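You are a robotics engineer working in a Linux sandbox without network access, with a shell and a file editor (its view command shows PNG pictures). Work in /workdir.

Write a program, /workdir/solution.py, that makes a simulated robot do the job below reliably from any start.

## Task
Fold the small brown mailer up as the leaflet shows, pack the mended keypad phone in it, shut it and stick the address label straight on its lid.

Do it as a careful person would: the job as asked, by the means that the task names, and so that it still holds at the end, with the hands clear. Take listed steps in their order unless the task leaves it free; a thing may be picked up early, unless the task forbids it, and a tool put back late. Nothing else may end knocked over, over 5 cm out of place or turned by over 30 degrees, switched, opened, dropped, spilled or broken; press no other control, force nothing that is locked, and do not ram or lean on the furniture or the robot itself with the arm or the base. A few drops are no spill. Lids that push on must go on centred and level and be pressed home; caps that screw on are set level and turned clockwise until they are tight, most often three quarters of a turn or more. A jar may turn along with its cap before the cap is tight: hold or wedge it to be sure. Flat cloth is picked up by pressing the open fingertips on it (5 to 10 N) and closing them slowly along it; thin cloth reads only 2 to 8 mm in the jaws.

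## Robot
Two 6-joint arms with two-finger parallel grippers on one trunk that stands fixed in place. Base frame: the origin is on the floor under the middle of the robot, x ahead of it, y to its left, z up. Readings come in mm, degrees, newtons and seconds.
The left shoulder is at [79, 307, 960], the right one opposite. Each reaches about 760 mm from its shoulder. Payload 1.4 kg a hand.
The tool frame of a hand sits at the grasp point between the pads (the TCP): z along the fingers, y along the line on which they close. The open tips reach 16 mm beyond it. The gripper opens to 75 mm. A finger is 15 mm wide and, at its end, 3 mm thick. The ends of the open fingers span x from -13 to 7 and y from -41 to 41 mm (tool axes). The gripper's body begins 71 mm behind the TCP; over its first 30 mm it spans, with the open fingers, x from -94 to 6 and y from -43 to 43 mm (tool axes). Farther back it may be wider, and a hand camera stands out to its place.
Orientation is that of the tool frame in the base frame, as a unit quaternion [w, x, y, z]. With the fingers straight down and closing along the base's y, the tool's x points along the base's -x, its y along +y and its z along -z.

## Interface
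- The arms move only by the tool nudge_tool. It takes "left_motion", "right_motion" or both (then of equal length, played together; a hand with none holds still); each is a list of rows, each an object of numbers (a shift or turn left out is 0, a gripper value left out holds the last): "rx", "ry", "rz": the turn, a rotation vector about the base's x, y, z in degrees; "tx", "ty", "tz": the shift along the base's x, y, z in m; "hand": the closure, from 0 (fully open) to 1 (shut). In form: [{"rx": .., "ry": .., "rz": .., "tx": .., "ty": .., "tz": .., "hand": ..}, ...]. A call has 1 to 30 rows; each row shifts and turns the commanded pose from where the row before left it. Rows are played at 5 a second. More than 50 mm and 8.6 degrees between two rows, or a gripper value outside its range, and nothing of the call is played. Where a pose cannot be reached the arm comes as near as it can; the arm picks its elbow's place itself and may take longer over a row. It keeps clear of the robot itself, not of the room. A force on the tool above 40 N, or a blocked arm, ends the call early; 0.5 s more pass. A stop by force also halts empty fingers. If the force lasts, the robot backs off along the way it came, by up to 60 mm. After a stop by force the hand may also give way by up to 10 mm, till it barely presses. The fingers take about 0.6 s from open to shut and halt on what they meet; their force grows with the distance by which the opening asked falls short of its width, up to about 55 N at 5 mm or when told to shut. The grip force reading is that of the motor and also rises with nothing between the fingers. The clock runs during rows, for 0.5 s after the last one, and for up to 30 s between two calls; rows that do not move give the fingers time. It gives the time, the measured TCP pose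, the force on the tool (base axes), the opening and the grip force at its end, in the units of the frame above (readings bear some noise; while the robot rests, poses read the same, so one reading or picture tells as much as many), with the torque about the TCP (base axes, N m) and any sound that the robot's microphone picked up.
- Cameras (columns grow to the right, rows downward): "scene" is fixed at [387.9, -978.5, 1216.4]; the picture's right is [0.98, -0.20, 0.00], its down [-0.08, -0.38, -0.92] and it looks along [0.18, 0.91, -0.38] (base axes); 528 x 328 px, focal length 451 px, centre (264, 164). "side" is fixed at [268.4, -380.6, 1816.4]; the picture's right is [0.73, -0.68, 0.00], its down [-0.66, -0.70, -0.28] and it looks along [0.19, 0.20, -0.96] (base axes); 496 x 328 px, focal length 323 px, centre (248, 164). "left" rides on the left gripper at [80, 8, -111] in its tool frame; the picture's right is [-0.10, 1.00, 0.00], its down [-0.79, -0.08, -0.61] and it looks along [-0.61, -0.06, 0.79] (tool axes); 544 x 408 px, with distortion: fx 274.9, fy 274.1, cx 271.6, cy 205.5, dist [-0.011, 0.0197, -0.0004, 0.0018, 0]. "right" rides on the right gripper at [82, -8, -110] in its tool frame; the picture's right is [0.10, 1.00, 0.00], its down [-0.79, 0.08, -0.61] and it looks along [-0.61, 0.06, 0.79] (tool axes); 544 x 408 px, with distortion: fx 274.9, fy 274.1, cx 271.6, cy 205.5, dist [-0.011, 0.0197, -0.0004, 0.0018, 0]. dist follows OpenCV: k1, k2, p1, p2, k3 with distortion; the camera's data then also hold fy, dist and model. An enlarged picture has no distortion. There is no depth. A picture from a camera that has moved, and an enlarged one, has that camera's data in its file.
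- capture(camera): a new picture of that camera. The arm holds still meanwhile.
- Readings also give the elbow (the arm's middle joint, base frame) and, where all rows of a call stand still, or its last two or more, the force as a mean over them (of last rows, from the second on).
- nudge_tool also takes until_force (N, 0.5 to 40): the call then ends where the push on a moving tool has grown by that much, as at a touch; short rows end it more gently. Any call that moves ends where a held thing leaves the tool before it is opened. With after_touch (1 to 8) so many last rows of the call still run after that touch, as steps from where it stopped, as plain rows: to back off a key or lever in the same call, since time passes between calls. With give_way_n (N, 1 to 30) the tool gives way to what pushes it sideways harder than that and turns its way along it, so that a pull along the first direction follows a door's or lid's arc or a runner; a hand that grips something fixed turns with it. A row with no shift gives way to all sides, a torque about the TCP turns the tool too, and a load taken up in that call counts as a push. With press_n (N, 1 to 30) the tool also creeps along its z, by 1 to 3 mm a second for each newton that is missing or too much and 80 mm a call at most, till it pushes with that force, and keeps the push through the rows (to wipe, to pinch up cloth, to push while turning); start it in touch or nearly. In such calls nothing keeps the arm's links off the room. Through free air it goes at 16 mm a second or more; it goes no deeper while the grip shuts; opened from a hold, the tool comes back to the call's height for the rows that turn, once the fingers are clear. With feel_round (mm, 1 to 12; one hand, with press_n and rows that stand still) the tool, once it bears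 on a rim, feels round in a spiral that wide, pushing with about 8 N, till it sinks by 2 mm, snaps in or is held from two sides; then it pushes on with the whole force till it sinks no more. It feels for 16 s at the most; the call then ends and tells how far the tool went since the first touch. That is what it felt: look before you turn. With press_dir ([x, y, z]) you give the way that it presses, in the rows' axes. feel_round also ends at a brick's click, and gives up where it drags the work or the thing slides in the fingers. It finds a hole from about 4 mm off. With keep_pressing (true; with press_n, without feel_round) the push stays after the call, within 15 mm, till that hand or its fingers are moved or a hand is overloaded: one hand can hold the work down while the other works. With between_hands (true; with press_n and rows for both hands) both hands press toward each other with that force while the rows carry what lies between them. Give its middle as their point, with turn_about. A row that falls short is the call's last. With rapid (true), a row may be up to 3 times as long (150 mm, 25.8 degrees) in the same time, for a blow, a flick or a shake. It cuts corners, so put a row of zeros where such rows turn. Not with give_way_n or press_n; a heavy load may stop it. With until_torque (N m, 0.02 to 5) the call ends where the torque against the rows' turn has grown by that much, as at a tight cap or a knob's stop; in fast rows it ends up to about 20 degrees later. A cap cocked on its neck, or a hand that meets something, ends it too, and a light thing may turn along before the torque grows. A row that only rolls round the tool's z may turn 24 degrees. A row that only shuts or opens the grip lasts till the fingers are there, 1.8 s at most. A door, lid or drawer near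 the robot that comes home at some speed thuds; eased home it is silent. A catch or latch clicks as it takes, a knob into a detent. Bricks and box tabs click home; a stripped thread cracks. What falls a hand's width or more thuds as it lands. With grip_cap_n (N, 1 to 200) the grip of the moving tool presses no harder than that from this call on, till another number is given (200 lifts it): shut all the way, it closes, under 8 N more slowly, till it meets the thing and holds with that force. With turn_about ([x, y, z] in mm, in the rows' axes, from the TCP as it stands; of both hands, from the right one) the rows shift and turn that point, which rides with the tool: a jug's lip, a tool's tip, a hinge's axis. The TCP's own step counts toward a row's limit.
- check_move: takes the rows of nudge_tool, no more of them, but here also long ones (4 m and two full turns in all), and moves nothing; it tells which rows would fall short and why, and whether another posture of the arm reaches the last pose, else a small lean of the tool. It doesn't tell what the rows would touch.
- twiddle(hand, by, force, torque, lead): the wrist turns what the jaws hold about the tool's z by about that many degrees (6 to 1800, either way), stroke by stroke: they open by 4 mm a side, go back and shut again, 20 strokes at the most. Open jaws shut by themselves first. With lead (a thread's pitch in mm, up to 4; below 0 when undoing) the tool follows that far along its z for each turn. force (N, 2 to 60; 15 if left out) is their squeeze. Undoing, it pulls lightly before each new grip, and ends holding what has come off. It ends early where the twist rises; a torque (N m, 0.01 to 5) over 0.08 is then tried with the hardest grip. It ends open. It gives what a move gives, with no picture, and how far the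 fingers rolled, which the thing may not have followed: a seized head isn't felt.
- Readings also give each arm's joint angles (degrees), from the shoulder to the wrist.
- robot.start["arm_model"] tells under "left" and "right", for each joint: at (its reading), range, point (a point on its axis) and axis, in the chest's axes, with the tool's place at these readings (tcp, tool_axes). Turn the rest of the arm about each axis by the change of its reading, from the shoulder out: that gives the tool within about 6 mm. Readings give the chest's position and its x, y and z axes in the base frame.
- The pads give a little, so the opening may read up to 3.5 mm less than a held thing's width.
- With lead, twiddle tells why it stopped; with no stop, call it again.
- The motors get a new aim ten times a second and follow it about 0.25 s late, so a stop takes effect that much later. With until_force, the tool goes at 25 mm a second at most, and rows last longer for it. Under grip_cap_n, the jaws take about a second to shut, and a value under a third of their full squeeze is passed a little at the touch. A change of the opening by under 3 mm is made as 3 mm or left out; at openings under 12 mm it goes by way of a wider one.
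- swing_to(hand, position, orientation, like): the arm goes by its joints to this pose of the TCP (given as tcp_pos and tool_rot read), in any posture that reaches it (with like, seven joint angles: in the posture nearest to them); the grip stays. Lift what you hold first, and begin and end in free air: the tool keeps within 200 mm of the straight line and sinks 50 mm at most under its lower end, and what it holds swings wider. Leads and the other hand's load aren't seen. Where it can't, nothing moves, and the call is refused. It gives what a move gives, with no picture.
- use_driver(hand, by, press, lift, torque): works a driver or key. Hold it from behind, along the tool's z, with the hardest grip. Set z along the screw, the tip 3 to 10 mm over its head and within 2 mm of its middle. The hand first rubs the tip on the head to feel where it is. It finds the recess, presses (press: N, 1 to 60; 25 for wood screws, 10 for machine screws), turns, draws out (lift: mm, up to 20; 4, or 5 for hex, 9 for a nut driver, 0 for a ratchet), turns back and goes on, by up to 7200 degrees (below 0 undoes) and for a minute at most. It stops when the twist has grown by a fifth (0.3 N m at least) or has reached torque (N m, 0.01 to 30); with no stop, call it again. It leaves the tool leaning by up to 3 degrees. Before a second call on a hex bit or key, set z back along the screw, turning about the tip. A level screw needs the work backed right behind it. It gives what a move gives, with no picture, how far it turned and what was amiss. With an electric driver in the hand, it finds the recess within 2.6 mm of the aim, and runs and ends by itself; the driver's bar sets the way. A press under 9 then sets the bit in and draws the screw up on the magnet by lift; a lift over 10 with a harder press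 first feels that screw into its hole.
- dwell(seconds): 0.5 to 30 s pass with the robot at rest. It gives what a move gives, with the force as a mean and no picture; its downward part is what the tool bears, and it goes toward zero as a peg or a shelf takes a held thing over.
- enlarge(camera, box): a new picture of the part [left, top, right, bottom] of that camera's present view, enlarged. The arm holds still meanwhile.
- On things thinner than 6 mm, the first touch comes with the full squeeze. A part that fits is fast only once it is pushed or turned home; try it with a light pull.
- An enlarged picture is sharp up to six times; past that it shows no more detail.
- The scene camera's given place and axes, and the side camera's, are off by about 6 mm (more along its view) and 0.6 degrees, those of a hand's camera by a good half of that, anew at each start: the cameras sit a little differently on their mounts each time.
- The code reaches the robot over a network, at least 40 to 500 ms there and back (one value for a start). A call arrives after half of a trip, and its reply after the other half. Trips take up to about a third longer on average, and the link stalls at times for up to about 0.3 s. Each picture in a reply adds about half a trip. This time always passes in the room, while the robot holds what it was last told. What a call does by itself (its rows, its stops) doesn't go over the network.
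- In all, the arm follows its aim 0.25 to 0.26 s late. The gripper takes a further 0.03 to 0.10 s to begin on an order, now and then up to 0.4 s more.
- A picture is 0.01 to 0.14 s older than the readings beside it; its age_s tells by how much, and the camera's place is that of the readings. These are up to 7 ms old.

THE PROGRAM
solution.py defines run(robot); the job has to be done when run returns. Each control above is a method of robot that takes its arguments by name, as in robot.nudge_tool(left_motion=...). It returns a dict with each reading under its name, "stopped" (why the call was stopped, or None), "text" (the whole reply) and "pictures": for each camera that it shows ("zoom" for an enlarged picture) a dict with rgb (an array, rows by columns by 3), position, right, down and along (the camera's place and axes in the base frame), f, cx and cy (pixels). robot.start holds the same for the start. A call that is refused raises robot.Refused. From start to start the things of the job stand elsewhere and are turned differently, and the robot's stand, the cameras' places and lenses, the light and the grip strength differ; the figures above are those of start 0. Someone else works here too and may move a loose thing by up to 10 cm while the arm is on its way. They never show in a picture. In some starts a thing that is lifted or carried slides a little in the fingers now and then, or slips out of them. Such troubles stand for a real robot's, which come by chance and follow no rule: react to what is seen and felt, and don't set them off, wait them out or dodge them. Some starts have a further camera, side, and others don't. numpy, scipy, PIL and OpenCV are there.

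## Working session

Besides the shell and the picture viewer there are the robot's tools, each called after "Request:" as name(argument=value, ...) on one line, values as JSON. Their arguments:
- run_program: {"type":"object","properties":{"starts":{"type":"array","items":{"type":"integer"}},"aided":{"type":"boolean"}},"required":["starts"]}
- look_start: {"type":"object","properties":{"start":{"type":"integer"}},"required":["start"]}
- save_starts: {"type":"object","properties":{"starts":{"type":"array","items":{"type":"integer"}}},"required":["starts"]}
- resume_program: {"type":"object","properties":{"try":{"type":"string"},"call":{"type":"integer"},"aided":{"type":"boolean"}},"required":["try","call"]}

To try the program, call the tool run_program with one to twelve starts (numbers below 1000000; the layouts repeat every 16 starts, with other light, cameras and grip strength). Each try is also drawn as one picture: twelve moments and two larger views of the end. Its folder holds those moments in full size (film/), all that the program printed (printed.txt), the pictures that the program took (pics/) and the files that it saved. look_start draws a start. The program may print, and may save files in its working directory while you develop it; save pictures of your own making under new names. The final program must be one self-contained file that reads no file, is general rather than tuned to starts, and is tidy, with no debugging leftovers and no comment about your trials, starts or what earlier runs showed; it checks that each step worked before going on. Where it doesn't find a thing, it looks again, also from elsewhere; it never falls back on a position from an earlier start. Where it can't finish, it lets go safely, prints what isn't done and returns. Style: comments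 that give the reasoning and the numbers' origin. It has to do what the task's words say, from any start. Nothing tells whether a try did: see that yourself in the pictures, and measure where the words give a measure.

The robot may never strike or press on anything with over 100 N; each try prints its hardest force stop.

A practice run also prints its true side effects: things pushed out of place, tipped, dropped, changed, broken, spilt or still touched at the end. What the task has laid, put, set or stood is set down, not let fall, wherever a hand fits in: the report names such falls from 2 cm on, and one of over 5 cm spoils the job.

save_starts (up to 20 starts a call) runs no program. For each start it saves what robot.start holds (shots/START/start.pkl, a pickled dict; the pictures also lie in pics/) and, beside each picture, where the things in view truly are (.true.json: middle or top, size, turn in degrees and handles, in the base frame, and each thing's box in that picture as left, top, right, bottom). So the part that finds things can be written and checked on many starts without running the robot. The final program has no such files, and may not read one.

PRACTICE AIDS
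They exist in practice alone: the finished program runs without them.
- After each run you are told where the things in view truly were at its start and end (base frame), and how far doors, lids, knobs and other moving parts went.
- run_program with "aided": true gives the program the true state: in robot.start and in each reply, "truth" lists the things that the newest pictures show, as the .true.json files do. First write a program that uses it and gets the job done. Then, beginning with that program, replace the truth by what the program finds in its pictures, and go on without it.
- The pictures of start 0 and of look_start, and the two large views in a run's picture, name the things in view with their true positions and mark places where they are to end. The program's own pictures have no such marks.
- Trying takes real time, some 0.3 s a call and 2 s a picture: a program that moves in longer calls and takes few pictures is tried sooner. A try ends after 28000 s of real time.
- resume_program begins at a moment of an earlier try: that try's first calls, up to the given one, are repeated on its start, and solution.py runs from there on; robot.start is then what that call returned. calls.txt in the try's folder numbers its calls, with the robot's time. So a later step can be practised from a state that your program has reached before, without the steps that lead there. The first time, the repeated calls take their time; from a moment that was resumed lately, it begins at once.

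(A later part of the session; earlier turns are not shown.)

```bash
cd /workdir; wc -l src/*; ls tools; cat src/90_job.py
```

```text
   182 src/10_geometry.py
    81 src/20_card.py
   258 src/30_arm.py
   180 src/40_room.py
    92 src/45_moves.py
   180 src/50_views.py
   129 src/55_things.py
   169 src/60_tracking.py
   140 src/70_survey.py
   149 src/75_pushing.py
   400 src/80_folding.py
   181 src/85_finishing.py
   119 src/86_label.py
   177 src/88_stations.py
   155 src/90_job.py
  2592 total
build.py
dry.sh
ed.py
fitarm.py
fitarm2.py
fitarm3.py
fric.py
go.sh
l.sh
last.sh
layouts.py
log.py
log.sh
m.py
mont.py
outl.py
pk.py
pnp.py
rect.py
rolls.py
scan.py
walls.py
z.py


# ---------------------------------------------------------------------------------------------------- the job
ESSENTIAL = ("prop_back", "lift_side", "roll_side", "pack", "shut_lid", "press_lid")  # what follows makes no sense without these


class Job(Stager):
    def __init__(self, robot):
        super().__init__(robot)
        self.tries, self.slides = Counter(), Counter()
        self.packed, self.label_offset = False, None

    def to_do(self):
        """The steps that the mailer still needs, in order: method, arguments and most tries."""
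        a = self.angles
        if not (self.latched(-1) or self.latched(1)):
            if a["back"] < 22:
                for name in ("Lin", "Rin", "front"):
                    if a[name] < (20 if name == "front" else 17):
                        yield "pinch", (name,), 7
                if a["front"] < 30:
                    yield "lift_front", (), 4
                yield "prop_back", (), 4
            ears = [a[letter + ear] for letter in "LR" for ear in ("fear", "bear")]
            if max(ears) < 45:
                if a["back"] < 62:
                    yield "raise_back", (), 3
                if a["front"] < 72:
                    yield "raise_front", (), 3
        for side in (1, -1):
            for wall in ("back", "front"):
                if a[LETTER[side] + wall[0] + "ear"] < 70 and not self.latched(side):
                    yield "fold_ear", (side, wall), 3
        for side in (-1, 1):
            if not self.latched(side):
                if a[LETTER[side] + "wing"] > 14:
                    yield "flatten_wing", (side,), 3
                if self.flap(side) < 16:
                    yield "pinch", (LETTER[side] + "in",), 10
                if a[LETTER[side] + "out"] < 25 and self.flap(side) < 85:
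                    yield "lift_side", (side,), 4
                yield "roll_side", (side,), 5
        if not self.packed:
            yield "pack", (), 4
        if not lid_down(a):
            for side in (1, -1):
                if a[LETTER[side] + "wing"] < 78:  # it would land on the side wall
                    yield "fold_wing", (side,), 2 if a[LETTER[side] + "wing"] > 70 else 4
            if a["tuck"] < 42:
                yield "fold_tuck", (), 3
            yield "shut_lid", (), 5
        elif not self.shut():
            yield "press_lid", (), 6
        if self.label_offset is None:
            yield "stick_label", (), 4

    def advance(self):
        """Does one thing toward the first step that is open. False if none is left that may be tried."""
        for name, arguments, most in self.to_do():
            if self.tries[name, arguments] < most:
                break
            if name in ESSENTIAL:
                return False
        else:
            return False

        def step():
            return getattr(self, name)(*arguments)

        dev_log(">>", name, *arguments)  #DEV
        goal = self.station(step) if self.slides[name, arguments] < 6 else None
        if not self.packed and self.tries["carry_phone"] < 5:
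            spot = self.phone_place([xy_yaw(self.M)] if goal is None else self.way(goal, ["phone"])[0])
            if spot is not None:
                dev_log("  move phone", xy_yaw(spot))  #DEV
                self.tries["carry_phone"] += 1
                list(self.carry_phone(spot))
                return True
        if goal is not None:
            self.slides[name, arguments] += 1
            way, leeway = self.way(goal)
            dev_log("  way", round(leeway))  #DEV
            if leeway > -5 and np.linalg.norm((way[-1] - way[0]) * (1, 1, 3)) > 15:
                self.slide(way)
                return True
        self.tries[name, arguments] += 1
        list(step())
        return True

    def withdraw(self):
        """After a step that went wrong: no more load, fingers open, hands up. A stop also halts the fingers."""
        for arm in self.arms.values():
            if arm.pose()[2, 3] < TABLE + 215:
                opening = min(OPEN, arm.width + 25)
                for _ in range(4):
                    try:
                        self.go(arm, [arm.pose()] * 3, opening, cap=20, rest=0)
                        self.via(arm, [shift(arm.goal, 45 * EZ - 30 * arm.goal[:3, 2])], step=12, rest=0)
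                        break
                    except Failed:
                        continue

    def take_stock(self, everything):
        """Looks at the mailer and at what is in it and on it; after a mishap, for the other things as well."""
        views = self.look()
        if not self.packed:
            seen = find_phone(views)
            dev_log("  phone seen", None if seen is None else xy_yaw(inv(self.phone) @ seen), verbose=True)  #DEV
            if everything or (seen is not None and np.linalg.norm(seen[:2, 3] - self.phone[:2, 3]) > 25):
                self.note_phone(self.search(find_phone, "phone"))
                dev_log("  phone found", xy_yaw(self.phone))  #DEV
            corners = apply(inv(self.M) @ self.phone, lifted(rectangle(*PHONE[:2])))
            self.packed = self.latched(-1) and self.latched(1) and (np.abs(corners[:, :2]) < (88, 55)).all()
            if self.packed:
                self.blocks = self.all_but("phone")
        if self.tries["stick_label", ()] and self.label_offset is None:
            self.label_offset = self.label_on_lid(views)
            if self.label_offset is None:
                self.note_label(self.search(find_label, "label"))
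        self.park()

    def finish(self):
        """A whole job takes some 35 rounds."""
        mishaps = 0
        for _ in range(120):
            try:
                self.take_stock(mishaps > 0)
                dev_checkpoint(self)  #DEV
                if not self.advance():
                    return
                mishaps = 0
            except Failed as failure:
                dev_log("  FAILED", failure)  #DEV
                mishaps += 1
                if isinstance(failure, Lost) or mishaps == 8:
                    raise
                self.withdraw()

    def report(self):
        undone = {"the mailer is not folded up": not (self.latched(-1) and self.latched(1)),
                  "the phone is not packed": not self.packed, "the lid is not shut": not self.shut(),
                  "the label is not on the lid": self.label_offset is None,
                  "the label is askew": self.label_offset is not None and abs(self.label_offset[2]) > 8}
        print("Not done: " + ", ".join(text for text in undone if undone[text]) if any(undone.values()) else "Done.")


def run(robot):
    job = Job(robot)
    try:
        job.survey()
        job.finish()
    except (Failed, robot.Refused) as failure:
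        print(f"Giving up: {failure}")
        job.withdraw()
    job.report()
```

```bash
cd /workdir; cat src/80_folding.py
```

```text
# ---------------------------------------------------------------------------------------------------- folding up
KEEPS = 0.58  # a crease that is bent and held for some seconds keeps this share of the angle


class Folder(Pusher):
    """The leaflet's steps up to the open box.

    Each step is a generator: up to its `yield` it only plans, so it can be tried out for other places of the mailer.
    It leaves in self.angles what it expects the next look to find.
    """

    def pinch(self, name):
        """Turns up the edge of a flat panel, which no finger gets under.

        One finger stands on the card behind the crease. The other closes on the edge, and lifts it as the hand tilts.
        """
        if name == "front":
            arm, edge, inward, bent = self.arms[1], (35, -102, 0), EY, self.angles[name]
        else:
            arm = self.arms[-1 if name[0] == "L" else 1]
            edge, inward, bent = (194 * arm.side, 0, 0), -arm.side * EX, self.flap(arm.side)
        E = pose(np.stack([np.cross(inward, EZ), inward, EZ], 1), edge)  # y leads from the edge into the card
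        flip, length, tilt = np.sign(E[:3, 0] @ (arm.side, -1, 0)), 48, 29

        def inner(opening):
            return TIP - EY * flip * opening / 2

        def hand(lean, tilt, y, z, opening):
            return E @ place(turned("XY", -tilt, lean) @ axes(-EZ, flip * EX), (0, y, z), inner(opening))

        y = length * (1 - cos(bent)) + OPEN - 4
        lean, = self.best(arm, lambda x: np.stack([hand(x[:, 0], *key, OPEN) for key in (
            (-2.5, y, 0), (tilt, y - 12, 0), (tilt / 2, y - 12, 50))], 1), [0], [30], OPEN, touch=PANELS, pull=8)[1]
        yield
        self.travel(arm, self.M @ hand(lean, -2.5, y, 50, OPEN), OPEN, cap=200, rest=0)
        self.via(arm, [self.M @ hand(lean, -2.5, y, 8, OPEN)], step=12, free=True)
        self.work(arm, [hand(lean, -2.5, y, z, OPEN) for z in (4, 0)], None, -6 * EZ, inner(20))
        self.work(arm, [hand(lean, -2.5, y, 0, OPEN)] * 3, 0, -8 * EZ, inner(27), cap=6)
        dev_log("  closed", arm.width, apply(inv(E), self.tip(arm, inner(arm.width))), verbose=True)  #DEV
        if arm.width > 45:  # else the finger has missed the edge
            outer = apply(inv(E), self.tip(arm, inner(-arm.width)))[1]
            arc = np.arange(bent, 100)  # where the edge can go
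            arc_y, arc_z = outer + length * (cos(bent) - cos(arc)), length * sin(arc) - CARD / 2
            path, openings = [], []
            for share in np.r_[0, np.linspace(0, 1, 8)]:
                # The edge stays where it is on the outer pad, while the inner finger slides 10 mm toward the crease.
                t, y = -2.5 + (tilt + 2.5) * share, outer + arm.width - 10 * share
                k = np.abs((arc_y - y) * sin(t) + arc_z * cos(t) - length * sin(bent) - CARD / 2).argmin()
                openings.append((y - arc_y[k]) * cos(t) + arc_z[k] * sin(t) - 3)
                path.append(hand(lean, t, y, 0, openings[-1] + 3))
            self.work(arm, path, openings, [-22 * EZ] + [4 * inward - 22 * EZ] * 8, [inner(54)] + [inner(68)] * 8, cap=22)
            dev_log("  tilted", arm.width, openings[-1], verbose=True)  #DEV
            dev_peek(self, "pinched")  #DEV
            self.rig.dwell(2)
            self.angles[name] += 10
        else:
            tilt = -2.5
        y = apply(inv(E), self.tip(arm, inner(arm.width)))[1]
        self.work(arm, [hand(lean, tilt, y, 2, arm.width), hand(lean, tilt, y, 8, OPEN)], [arm.width, OPEN], rest=0)
        self.via(arm, [self.M @ hand(lean, tilt / 2, y, 50, OPEN)], step=20, rest=0)

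    def flap(self, side):
        return sum(self.angles[LETTER[side] + name] for name in ("out", "top", "in"))

    def lift_front(self):
        """Slides a finger's pad under the pinched-up front wall like a ramp, and bends it up a first time."""
        arm, bent, top = self.arms[1], self.angles["front"], 85
        tilt = np.interp(bent, (15, 70), (36, 10))
        overlap = min((self.spot("front", 22, -102, 0, {})[2] - 3) / cos(tilt), 12)

        def key(u, x):
            share, creases = np.clip((u - bent) / (100 - bent), 0, 1), {"front": u}
            slant, d, opening = tilt * (1 - share), np.interp(u, (30, 70), (overlap, 12)), np.interp(u, (40, 95), (OPEN, 36))
            p = (self.spot("front", 22, -102, 0, creases) - d * vector(0, -sin(slant), cos(slant)) if u < 90 - slant
                 else self.spot("front", 22, d - 102, 0, creases))
            point, turn = TIP + EY * opening / 2, hand_turn(1, x[..., :3] * (1 - share) + x[..., 3:] * share)
            return Touch(place(turn, p, point), vector(0, sin(u), cos(u)), creases, opening, point)

        gap = 0.6 * overlap + 8
        plan = Plan(self, arm, key, [(bent, 0, 0, -gap, 35), (bent, 0, 0, -gap, 0)], np.linspace(bent, top, 6),
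                    [(40, 0, 0, -12), (40, 0, 0, -12, 40)], [20, tilt, 90, 40, 5, 90], [10, 0, 0, 10, 5, 0], ["front"])
        hold = self.plan_hold(self.arms[-1], [12, 20, 24, 80, 0], [25, 15, 18, 60, 0], plan.space, plan.states)
        yield
        self.approach(plan, cap=200)
        self.hold(hold)
        self.enter(plan, step=8)
        self.via(arm, [self.M @ shift(plan.at(bent).pose, 2 * EY)], step=4)
        self.follow(plan, bent, top, 14, 0.05)
        self.leave(plan, 70, 55)
        self.unhold(hold.arm)
        self.angles["front"] = 41

    def sweeping(self, arm, name, x, y, first, last, off=3, way=1):
        """The key of a sweep: the shut fingertips push a panel round at (x, y), or back if `way` is -1.

        The hand turns from one hand_turn to another between the angles first and last.
        """
        def key(u, numbers):
            creases, share = {name: way * u}, np.clip((u - first) / (last - first), 0, 1)
            if name in ("front", "back") and u > 135:  # its ears then bear on the side flaps
                creases.update({letter + name[0] + "ear": 3 * (135 - u) for letter in "LR"})
            turn = hand_turn(arm.side, numbers[..., :3] * (1 - share) + numbers[..., 3:] * share)
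            p = self.spot(name, x, y, off if way > 0 else -CARD - off, creases)
            return Touch(place(turn, p), way * frames(self.state(**creases))[name][:3, 2], creases)

        return key

    def plan_back(self, entry, stages, leave, before=None):
        """The left fingers reach in behind the lid from the side, just above the back wall."""
        arm = self.arms[-1]
        return Plan(self, arm, self.sweeping(arm, "back", -68, 109, 36, 110), [(entry, 0, -85), (entry,)], stages, leave,
                    [62, -5, 0, 55, 0, 0], [14, 20, 25, 20, 25, 30], ["back", "lid", "Lbear", "Lwing"], before=before)

    def prop_back(self):
        """Breaks the back crease. Pressing the raised front wall down rocks the mailer, and lets a finger under it."""
        front, holder = self.angles["front"], self.arms[1]
        plan = self.plan_back(36, (36, 50, 70, 85), [(36,), (36, 0, -85)], {"tilt": front - 13, "front": front - 13, "back": -3})
        press = self.plan_hold(holder, [25, -84, 15, 45, 0], [0, 0, 14, 45, 30], plan.space, [{}], 0)
        hold = self.plan_hold(holder, [-26, 16, 32, 68, 0], [20, 6, 15, 40, 0], plan.space, plan.states[5:9], 30)
        # A tuck flap that gets under the leaflet's edge cannot rise, and the mailer may slip 8 mm toward it.
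        self.cramp += 2 * max(0, 16 - block_gap(apply(self.M, lifted(PANELS["tuck"].outline.points)), self.blocks["leaflet"]).min())
        yield
        touch = self.M @ shift(press.pose, 30 * vector(0, 1 - cos(front), sin(front)))  # 30 mm up the wall
        press, high = self.M @ press.pose, shift(touch, 28 * EZ)
        self.approach(plan)
        self.travel(holder, high, 0, cap=20, rest=0)
        self.via(holder, [touch, shift(press, 2 * EZ)], step=6, force=-3 * EZ, rest=0)
        self.via(holder, [shift(press, EZ)], force=-12 * EZ)
        dev_peek(self, "rocked")  #DEV
        self.enter(plan, step=14, force=1.5 * EZ, free=False)
        self.via(holder, [high], step=5)
        dev_peek(self, "propped")  #DEV
        self.angles.update(back=36, front=min(front, 32))
        self.hold(hold._replace(force=20), high=15)
        dev_peek(self, "held")  #DEV
        self.follow(plan, 36, 70, 17, 0, 3, tolerance=6)
        self.leave(plan, 55)
        self.unhold(holder)
        self.angles["back"] = 42

    def sweep(self, plan, hold, first, last, stride, slope, most, back):
        self.approach(plan)
        self.hold(hold)
        self.enter(plan)
        self.follow(plan, first, last, stride, slope, most=most, tolerance=3)
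        self.rig.dwell(7)
        self.leave(plan, *back)
        self.unhold(hold.arm)

    def raise_back(self):
        """Folds the back wall over as far as the lid leaves room for the holding hand. It springs back to 70 degrees."""
        bent, top = min(self.angles["back"], 85) - 5, 122
        plan = self.plan_back(bent, np.linspace(bent, top, 7), [(63, 13), (63, 37, -82, 0, 45)])
        hold = self.plan_hold(self.arms[1], [-38, -24, 38, 40, 45], [15, 6, 12, 30, 45], plan.space, plan.states, 0)
        yield
        self.sweep(plan, hold._replace(force=18), bent, top, 16, 0.04, 16, (107, 92, 77))
        self.angles["back"] = KEEPS * top

    def raise_front(self):
        """Folds the front wall over until its ears meet the side flaps."""
        arm, bent, top = self.arms[1], min(self.angles["front"], 85), 141
        plan = Plan(self, arm, self.sweeping(arm, "front", 58, -92, bent, 110), [(bent, 2, 10, -32, 35), (bent, 2, 0, -24, -2), (bent, 2)],
                    np.linspace(bent, top, 8), [(80, 11), (80, 11, 20, -10, 45)], [44, 30, 15, 44, 5, 15],
                    [16, 20, 40, 16, 20, 40], ["front", "Rfear", "Lfear"])
        hold = self.plan_hold(self.arms[-1], [-12, 20, 36, 75, 0], [20, 8, 14, 50, 0], plan.space, plan.states, 36)
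        yield
        self.sweep(plan, hold, bent, top, 15, 0.045, 8, (120, 100))
        self.angles["front"] = 82

    def fold_ear(self, side, wall):
        """Sweeps an ear round to nearly flat on its wall; it springs back to square."""
        arm, name, top = self.arms[side], LETTER[side] + wall[0] + "ear", 144
        bent = min(self.angles[name], 90)
        y, away, like, span = {
            "back": (69, (40 * side, 0, 30), [52, 10, 30, 40, 25, 55], [10, 20, 50, 20, 20, 50]),
            "front": (-69, (0, 0, 45), [45, 22, 85, 40, -3, 20], [8, 8, 20, 15, 8, 25])}[wall]
        plan = Plan(self, arm, self.sweeping(arm, name, 128 * side, y, bent, top, 5), [(bent, 11, *away), (bent, 11)],
                    np.linspace(bent, top, 8), [(80, 9), (80, 9, 15 * side, 0, 42)], like, span, [name])
        hold = self.plan_hold(self.arms[-side], [15, 0, 20, 80, 0], [25, 10, 20, 40, 0], plan.space)
        yield
        self.sweep(plan, hold, bent - 8, top, 38, 0.008, 5, (120, 100))
        self.angles[name] = KEEPS * top

    def lift_side(self, side):
        """Scoops up a side flap's edge, clamps it and lifts it, which bends the outer wall's crease a first time."""
        arm, (outer, top, inner) = self.arms[side], (LETTER[side] + name for name in ("out", "top", "in"))
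        bent = self.flap(side)
        d = min((self.spot(inner, 194.3 * side, -6, 0, {})[2] + 1) / cos(38), 14)
        # The outer and the inner wall's crease, the hand's lean, the opening, and how far the pad reaches past the edge.
        table = [(0, bent, 38, 60, d), (4, (bent + 46) / 2, 38, 55, d), (6, 46, 38, 45, d + 2), (6, 46, 38, 24, 24),
                 (6, 46, 38, CARD, 24), (30, 40, 20, CARD, 24), (55, 32, 3, CARD, 24), (78, 22, -10, CARD, 24)]

        def key(u, x):
            a, b, lean, opening, overlap = between(table, u)
            creases, point = {outer: a, top: 0, inner: b}, TIP - (0, side * opening / 2, overlap)
            p = self.spot(inner, 194.3 * side, -6, 0, creases)
            hinge = self.spot(*((inner, 148 * side) if u < 3 else (outer, 93 * side)), -6, -CARD / 2, creases)
            return Touch(place(turned("YX", side * lean, x[..., 0]) @ UPRIGHT, p, point), unit(np.cross(p - hinge, side * EY)),
                         creases, opening * (opening > CARD), point)

        plan = Plan(self, arm, key, [(0, 0, 22 * side, 0, 35), (0, 0, 16 * side)], range(8), [(5.4, 0, 8 * side, 0, 44)],
                    [5], [20], [outer, top, inner])
        hold = self.plan_floor(self.arms[-side], plan.space)
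        yield
        self.approach(plan, cap=200)
        self.hold(hold)
        self.enter(plan, step=10)
        self.through(arm, [plan.at(0)], step=5)
        self.follow(plan, 0, 2, 1, 0.8, most=5, tolerance=3)
        self.through(arm, [plan.at(3)], step=8, force=self.M[:3, :3] @ plan.at(3).push * 1.5, rest=0)
        self.through(arm, [plan.at(4)], step=3, rest=4, cap=30)
        dev_log("  clamp", arm.width, verbose=True)  #DEV
        self.follow(plan, 4, 7, 0.75, 0.3, 3, most=9, tolerance=3)
        self.rig.dwell(3)
        self.through(arm, [plan.at(6), plan.at(5.4)], step=8, rest=0)
        self.stay(arm, 2, 45, rest=0)
        self.via(arm, [shift(arm.goal, -45 * arm.goal[:3, 2])], step=14, rest=0)
        self.unhold(hold.arm)
        self.angles.update({outer: 42, inner: 23})

    def plan_floor(self, arm, other):
        """A place for both fingertips between the upright walls."""
        return self.plan_hold(arm, [20, -4, 25, 60, 0], [25, 10, 25, 60, 0], other, opening=30)

    def plan_ear_press(self, arm, other):
        """The sloping sides of two open fingers on both ears of a side. Closing, they drag front and back wall upright.

        One wall always lags by some degrees. So the hand then rocks to the front (stage 2), where friction in the crease
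        keeps that wall at 83 degrees or more, and to the back (stage 3).
        """
        ears, point = [LETTER[arm.side] + name for name in ("fear", "bear")], np.array([-26, 0, -8.4])
        table = [(self.angles["front"], self.angles["back"]), (91, 91), (96, 86), (81, 95)]

        def key(u, x):
            creases = dict(zip(("front", "back"), between(table, u)))
            p, q = (self.spot(ear, 127 * arm.side, y, -CARD / 2, creases) for ear, y in zip(ears, (-91.4, 91.4)))
            turn = rot(EX, np.arctan2((q - p)[2], (q - p)[1]) / RAD) @ hand_turn(arm.side, x)
            return Touch(place(turn, (p + q) / 2, point), -EZ, creases, min(np.hypot(*(q - p)[1:]) - 4, OPEN), point)

        return Plan(self, arm, key, [(0, 45), (0, 10)], (0, 0.5, 1, 2, 3), [], [42, 0, -90], [10, 3, 15], ears, other)

    def press_ears(self, plan):
        """The ears' edges slope, so a hand that ends up off their middle brings only one wall upright, and tries again."""
        arm, aside = plan.arm, 0
        touches = [plan.at(u) for u in (0, 0, 0, 0, 0, 0.2, 0.4, 0.6, 0.8, 1, 1)]  # friction needs the load first
        poses, openings, point = np.array([t.pose for t in touches]), [t.opening for t in touches], touches[0].point
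        self.approach(plan)
        self.enter(plan, step=10)
        for last in (False, False, True):
            self.work(arm, shift(poses, EY * aside), openings, -EZ * np.minimum(14, 3 * np.arange(len(poses)))[:, None], point)
            astray = (self.tip(arm, point) - apply(poses[-1], point))[1]
            dev_log("  press lag", self.tip(arm, point) - apply(poses[-1], point), round(arm.width - openings[-1], 1), verbose=True)  #DEV
            dev_peek(self, "pressed")  #DEV
            if abs(astray) < 3 or last:
                break
            aside -= 0.8 * astray
            self.via(arm, [shift(arm.goal, 20 * EZ), self.M @ shift(poses[0], EY * aside + 25 * EZ)], opening=[openings[-1], openings[0]], rest=0)
            self.via(arm, [self.M @ shift(poses[0], EY * aside + 10 * EZ)], free=True)
        self.rock(plan, (1.3, 1.7, 2))

    def rock(self, plan, stages):
        """Goes on from where the hand has come to bear on the ears."""
        arm, point = plan.arm, plan.at(0).point
        aside = (apply(inv(self.M) @ arm.goal, point) - apply(plan.at(np.floor(stages[0])).pose, point)) * EY
        self.work(arm, [shift(plan.at(u).pose, aside) for u in stages], None, -14 * EZ, point)
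        dev_peek(self, "rocked")  #DEV

    def ease(self, plan):
        """A wall that is pressed to its stop jams the inner wall. 5 mm higher, the hand lets it spring back by 5 degrees."""
        arm, point = plan.arm, plan.at(0).point
        self.go(arm, [shift(arm.pose(), 5 * EZ)] * 3, force=[load(arm.load[:3] * share, point) for share in (0.6, 0.2, 0)])
        self.exact(arm, point, 1.5)
        dev_log("  eased", apply(arm.pose(), point) - apply(arm.goal, point), verbose=True)  #DEV
        dev_peek(self, "eased")  #DEV

    def plan_rail(self, arm, other):
        """A place for both fingertips on the top of a latched side wall."""
        point, walls = np.array([-3, 0, 15.0]), [LETTER[arm.side] + name for name in ("out", "top", "in", "fear", "bear")]

        def make(x):
            return place(hand_turn(arm.side, vector(x[:, 0], 0, -90)), vector(90 * arm.side, x[:, 1], 48.5), point)[:, None]

        return Hold(arm, self.best(arm, make, [38, -12], [8, 8], 56, None, walls + ["front"], other)[0][0], 56, 12, point)

    def roll_side(self, side):
        """Rolls wall top and inner wall over the ears with one finger, while the other backs the outer wall."""
        arm, holder = self.arms[side], self.arms[-side]
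        names = [LETTER[side] + name for name in ("out", "top", "in", "fear", "bear")]
        a, b, c = (self.angles[name] for name in names[:3])

        def straddling(outer, gap, opening):
            """The row that has the backing finger `gap` behind the outer wall, and the other one clear above the inner wall."""
            creases = dict(zip(names, (outer, b, c)))
            tip = self.spot(names[0], side * np.interp(outer, (45, 90), (128, 115)), -4, gap + 3, creases)
            x, _, z = apply(inv(frames(self.state(**creases))[names[2]]), tip + opening * vector(-side * cos(42), 0, sin(42)))
            return outer, b, c, side * x - 148, -CARD - z, 42, opening

        # The three creases, the pushing finger's distance from the inner wall's crease and off its face, the hand's lean,
        # and the opening or, from 90 on, where the backing finger is along X.
        if b + c < 85:
            rise = [(a, b, c, 18, 14, 42, 44), (a, b, c, 18, 2, 42, 44), (78, b + 8, c + 6, 15, 2, 44, 50),
                    (95, max(b + 8, 16), max(c + 6, 42), 14, 1, 44, 52), (97, max(b + 8, 42), max(c + 6, 48), 15, 1, 42, 48)]
        else:  # sprung back from an earlier roll: pushed down now, the inner wall would jam on the ears
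            rise = [straddling(*row) for row in ((a, 8, OPEN), (a, 0, OPEN), (a / 2 + 45, 0, 68), (90, 0, 58), (92, 0, 48))]
        table = np.array(rise + [(90, 55, 55, 17, 1, 45, 98), (88, 66, 70, 17, 0, 46, 96.5), (89, 72, 85, 20, 0, 26, 95.5),
                                 (90, 70, 104, 24, 0, 0, 94.5)])

        def contact(row):
            return self.spot(names[2], side * (148 + row[3]), -4, row[4], dict(zip(names, row[:3])))

        table[:, 6] = [row[6] if row[6] < 90 else (row[6] - side * contact(row)[0]) / cos(row[5]) for row in table]

        def key(u, x):
            row, early = between(table, u), np.interp(u, (1, 4), (1, 0))
            turn = turned("YXZ", side * row[5], x[..., 0] * early + x[..., 2] * (1 - early), side * x[..., 1] * early)
            point = TIP + EY * side * row[6] / 2
            return Touch(place(turn @ UPRIGHT, contact(row), point), -EZ, dict(zip(names, row[:3]), front=92, back=92), row[6], point)

        plan = Plan(self, arm, key, [(0, 20, 15 * side), (0,)], range(1, 9), [], [10, 0, 24], [20, 20, 8], names)
        # The first side has nothing to keep front and back wall square, and ears that stand high block its top.
        first = not self.latched(-side)
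        hold = (self.plan_ear_press if first else self.plan_rail)(holder, plan.space)
        yield
        self.approach(plan)
        (self.press_ears if first else self.hold)(hold)
        self.enter(plan, step=10)
        force = self.guide(plan, (0, 1, 1.5, 2), -0.5 * side * EX, 8, 5, EX)
        if first:  # any sooner, the back wall would tip the lid's wing into the way of the rising flap
            self.rock(hold, np.linspace(2, 3, 7)[1:])
        self.guide(plan, (2, 3, 3.5, 4, 5, 5.5, 6), force, 8, 5, EX)
        last = plan.at(6)
        self.angles.update(last.creases)
        clicked = (np.linalg.norm(self.tip(arm, last.point) - apply(last.pose, last.point)) < 18
                   and self.latch(plan, hold if first else None))
        # A wall that springs open again must not hang on the fingers.
        self.via(arm, [arm.pose()], opening=45 if clicked else OPEN, cap=20, rest=0)
        self.via(arm, [shift(arm.goal, 12 * EZ - (45 if clicked else 85) * arm.goal[:3, 2])], step=14, rest=0)
        self.angles.update((LATCHED if clicked else SPRUNG)[side])
        self.unhold(holder)

    def latch(self, plan, ears):
        """Squeezes the double wall and rolls its top down. Tells whether the tabs have clicked."""
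        arm, touches, tilt = plan.arm, [plan.at(u) for u in np.linspace(6, 8, 9)[1:]], 30
        self.work(arm, [t.pose for t in touches], [max(t.opening, 14) for t in touches], -4 * EZ)
        dev_peek(self, "upright")  #DEV
        T = place(rot(EX, tilt) @ UPRIGHT, (*self.tip(arm)[:2], 20))  # tipped to the front, which keeps the hand off the lid
        for again in (False, True, True):
            if again:
                self.work(arm, [T] * 3, 15)
            if ears:
                self.ease(ears)
            self.squeeze(arm, T)
            if not 5 < arm.width < 30:  # three layers of card, or a little more while the tabs stand on the floor
                return False
            if self.tip(arm)[2] > 6 and self.stroke(arm, (46.5 - self.tip(arm)[2]) / cos(tilt)):
                return True
            if D.spoil: return False  #DEV
        return False

    def squeeze(self, arm, T):
        """The fingers slide down the double wall to the pose T while they grip softly, and then grip hard."""
        force = 3
        for rows in (4, 1, 1, 1, 1):
            self.work(arm, [T] * rows, 0, -force * EZ, cap=7)
            high = (self.tip(arm) - apply(T, TIP))[2]
            if high < 4 or arm.width < 5:
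                break
            force += min(3, 0.3 * high)
        self.go(arm, [arm.pose()] * 4, 0, -8 * EZ, cap=200)
        dev_log("  squeezed", arm.width, self.tip(arm), verbose=True)  #DEV
        dev_peek(self, "squeezed")  #DEV

    def stroke(self, arm, depth):
        """Rolls the hand inward over the wall's top, `depth` up its fingers. The inner fingertip drags the inner wall down."""
        start, axis = arm.pose(), self.M[:3, :3] @ EY * -arm.side
        pivot = apply(start, TIP - (0, arm.side * 4.5, depth))  # the top of the 9 mm thick wall, on the outer pad

        def rolled(angle):
            opening = 9 * cos(angle) + (depth + 9 * sin(angle)) * np.tan(angle * RAD)
            return place(rot(axis, angle) @ start[:3, :3], pivot, TIP - (0, arm.side * opening / 2, depth))

        torque, angle = 700, 0
        for aim in range(6, 27, 4):
            if D.spoil and aim > 6: break  #DEV
            self.go(arm, [rolled((angle + aim) / 2), rolled(aim)], 0, load(-16 * EZ, TIP, axis * torque))
            angle = aim
            dev_log("  roll", aim, round(diff(arm.pose(), start)[3:] @ axis / RAD, 1), int(torque), arm.width, self.tip(arm), verbose=True)  #DEV
            clicked = "click" in self.rig.heard
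            if aim > 24 or clicked: dev_peek(self, "rolled")  #DEV
            if clicked:
                break
            torque = np.clip(torque + 150 * (aim - diff(arm.pose(), start)[3:] @ axis / RAD), 700, 2400)
        self.go(arm, [rolled(angle)] * 4, 0, [load(-16 * f * EZ, TIP, axis * torque * f) for f in (0.75, 0.5, 0.25, 0)], cap=8)
        self.via(arm, [rolled(angle / 2), start], opening=[arm.width + 10, 24] if clicked else 0, rest=0)
        return clicked

    def latched(self, side):
        return latched(self.angles, side)
```

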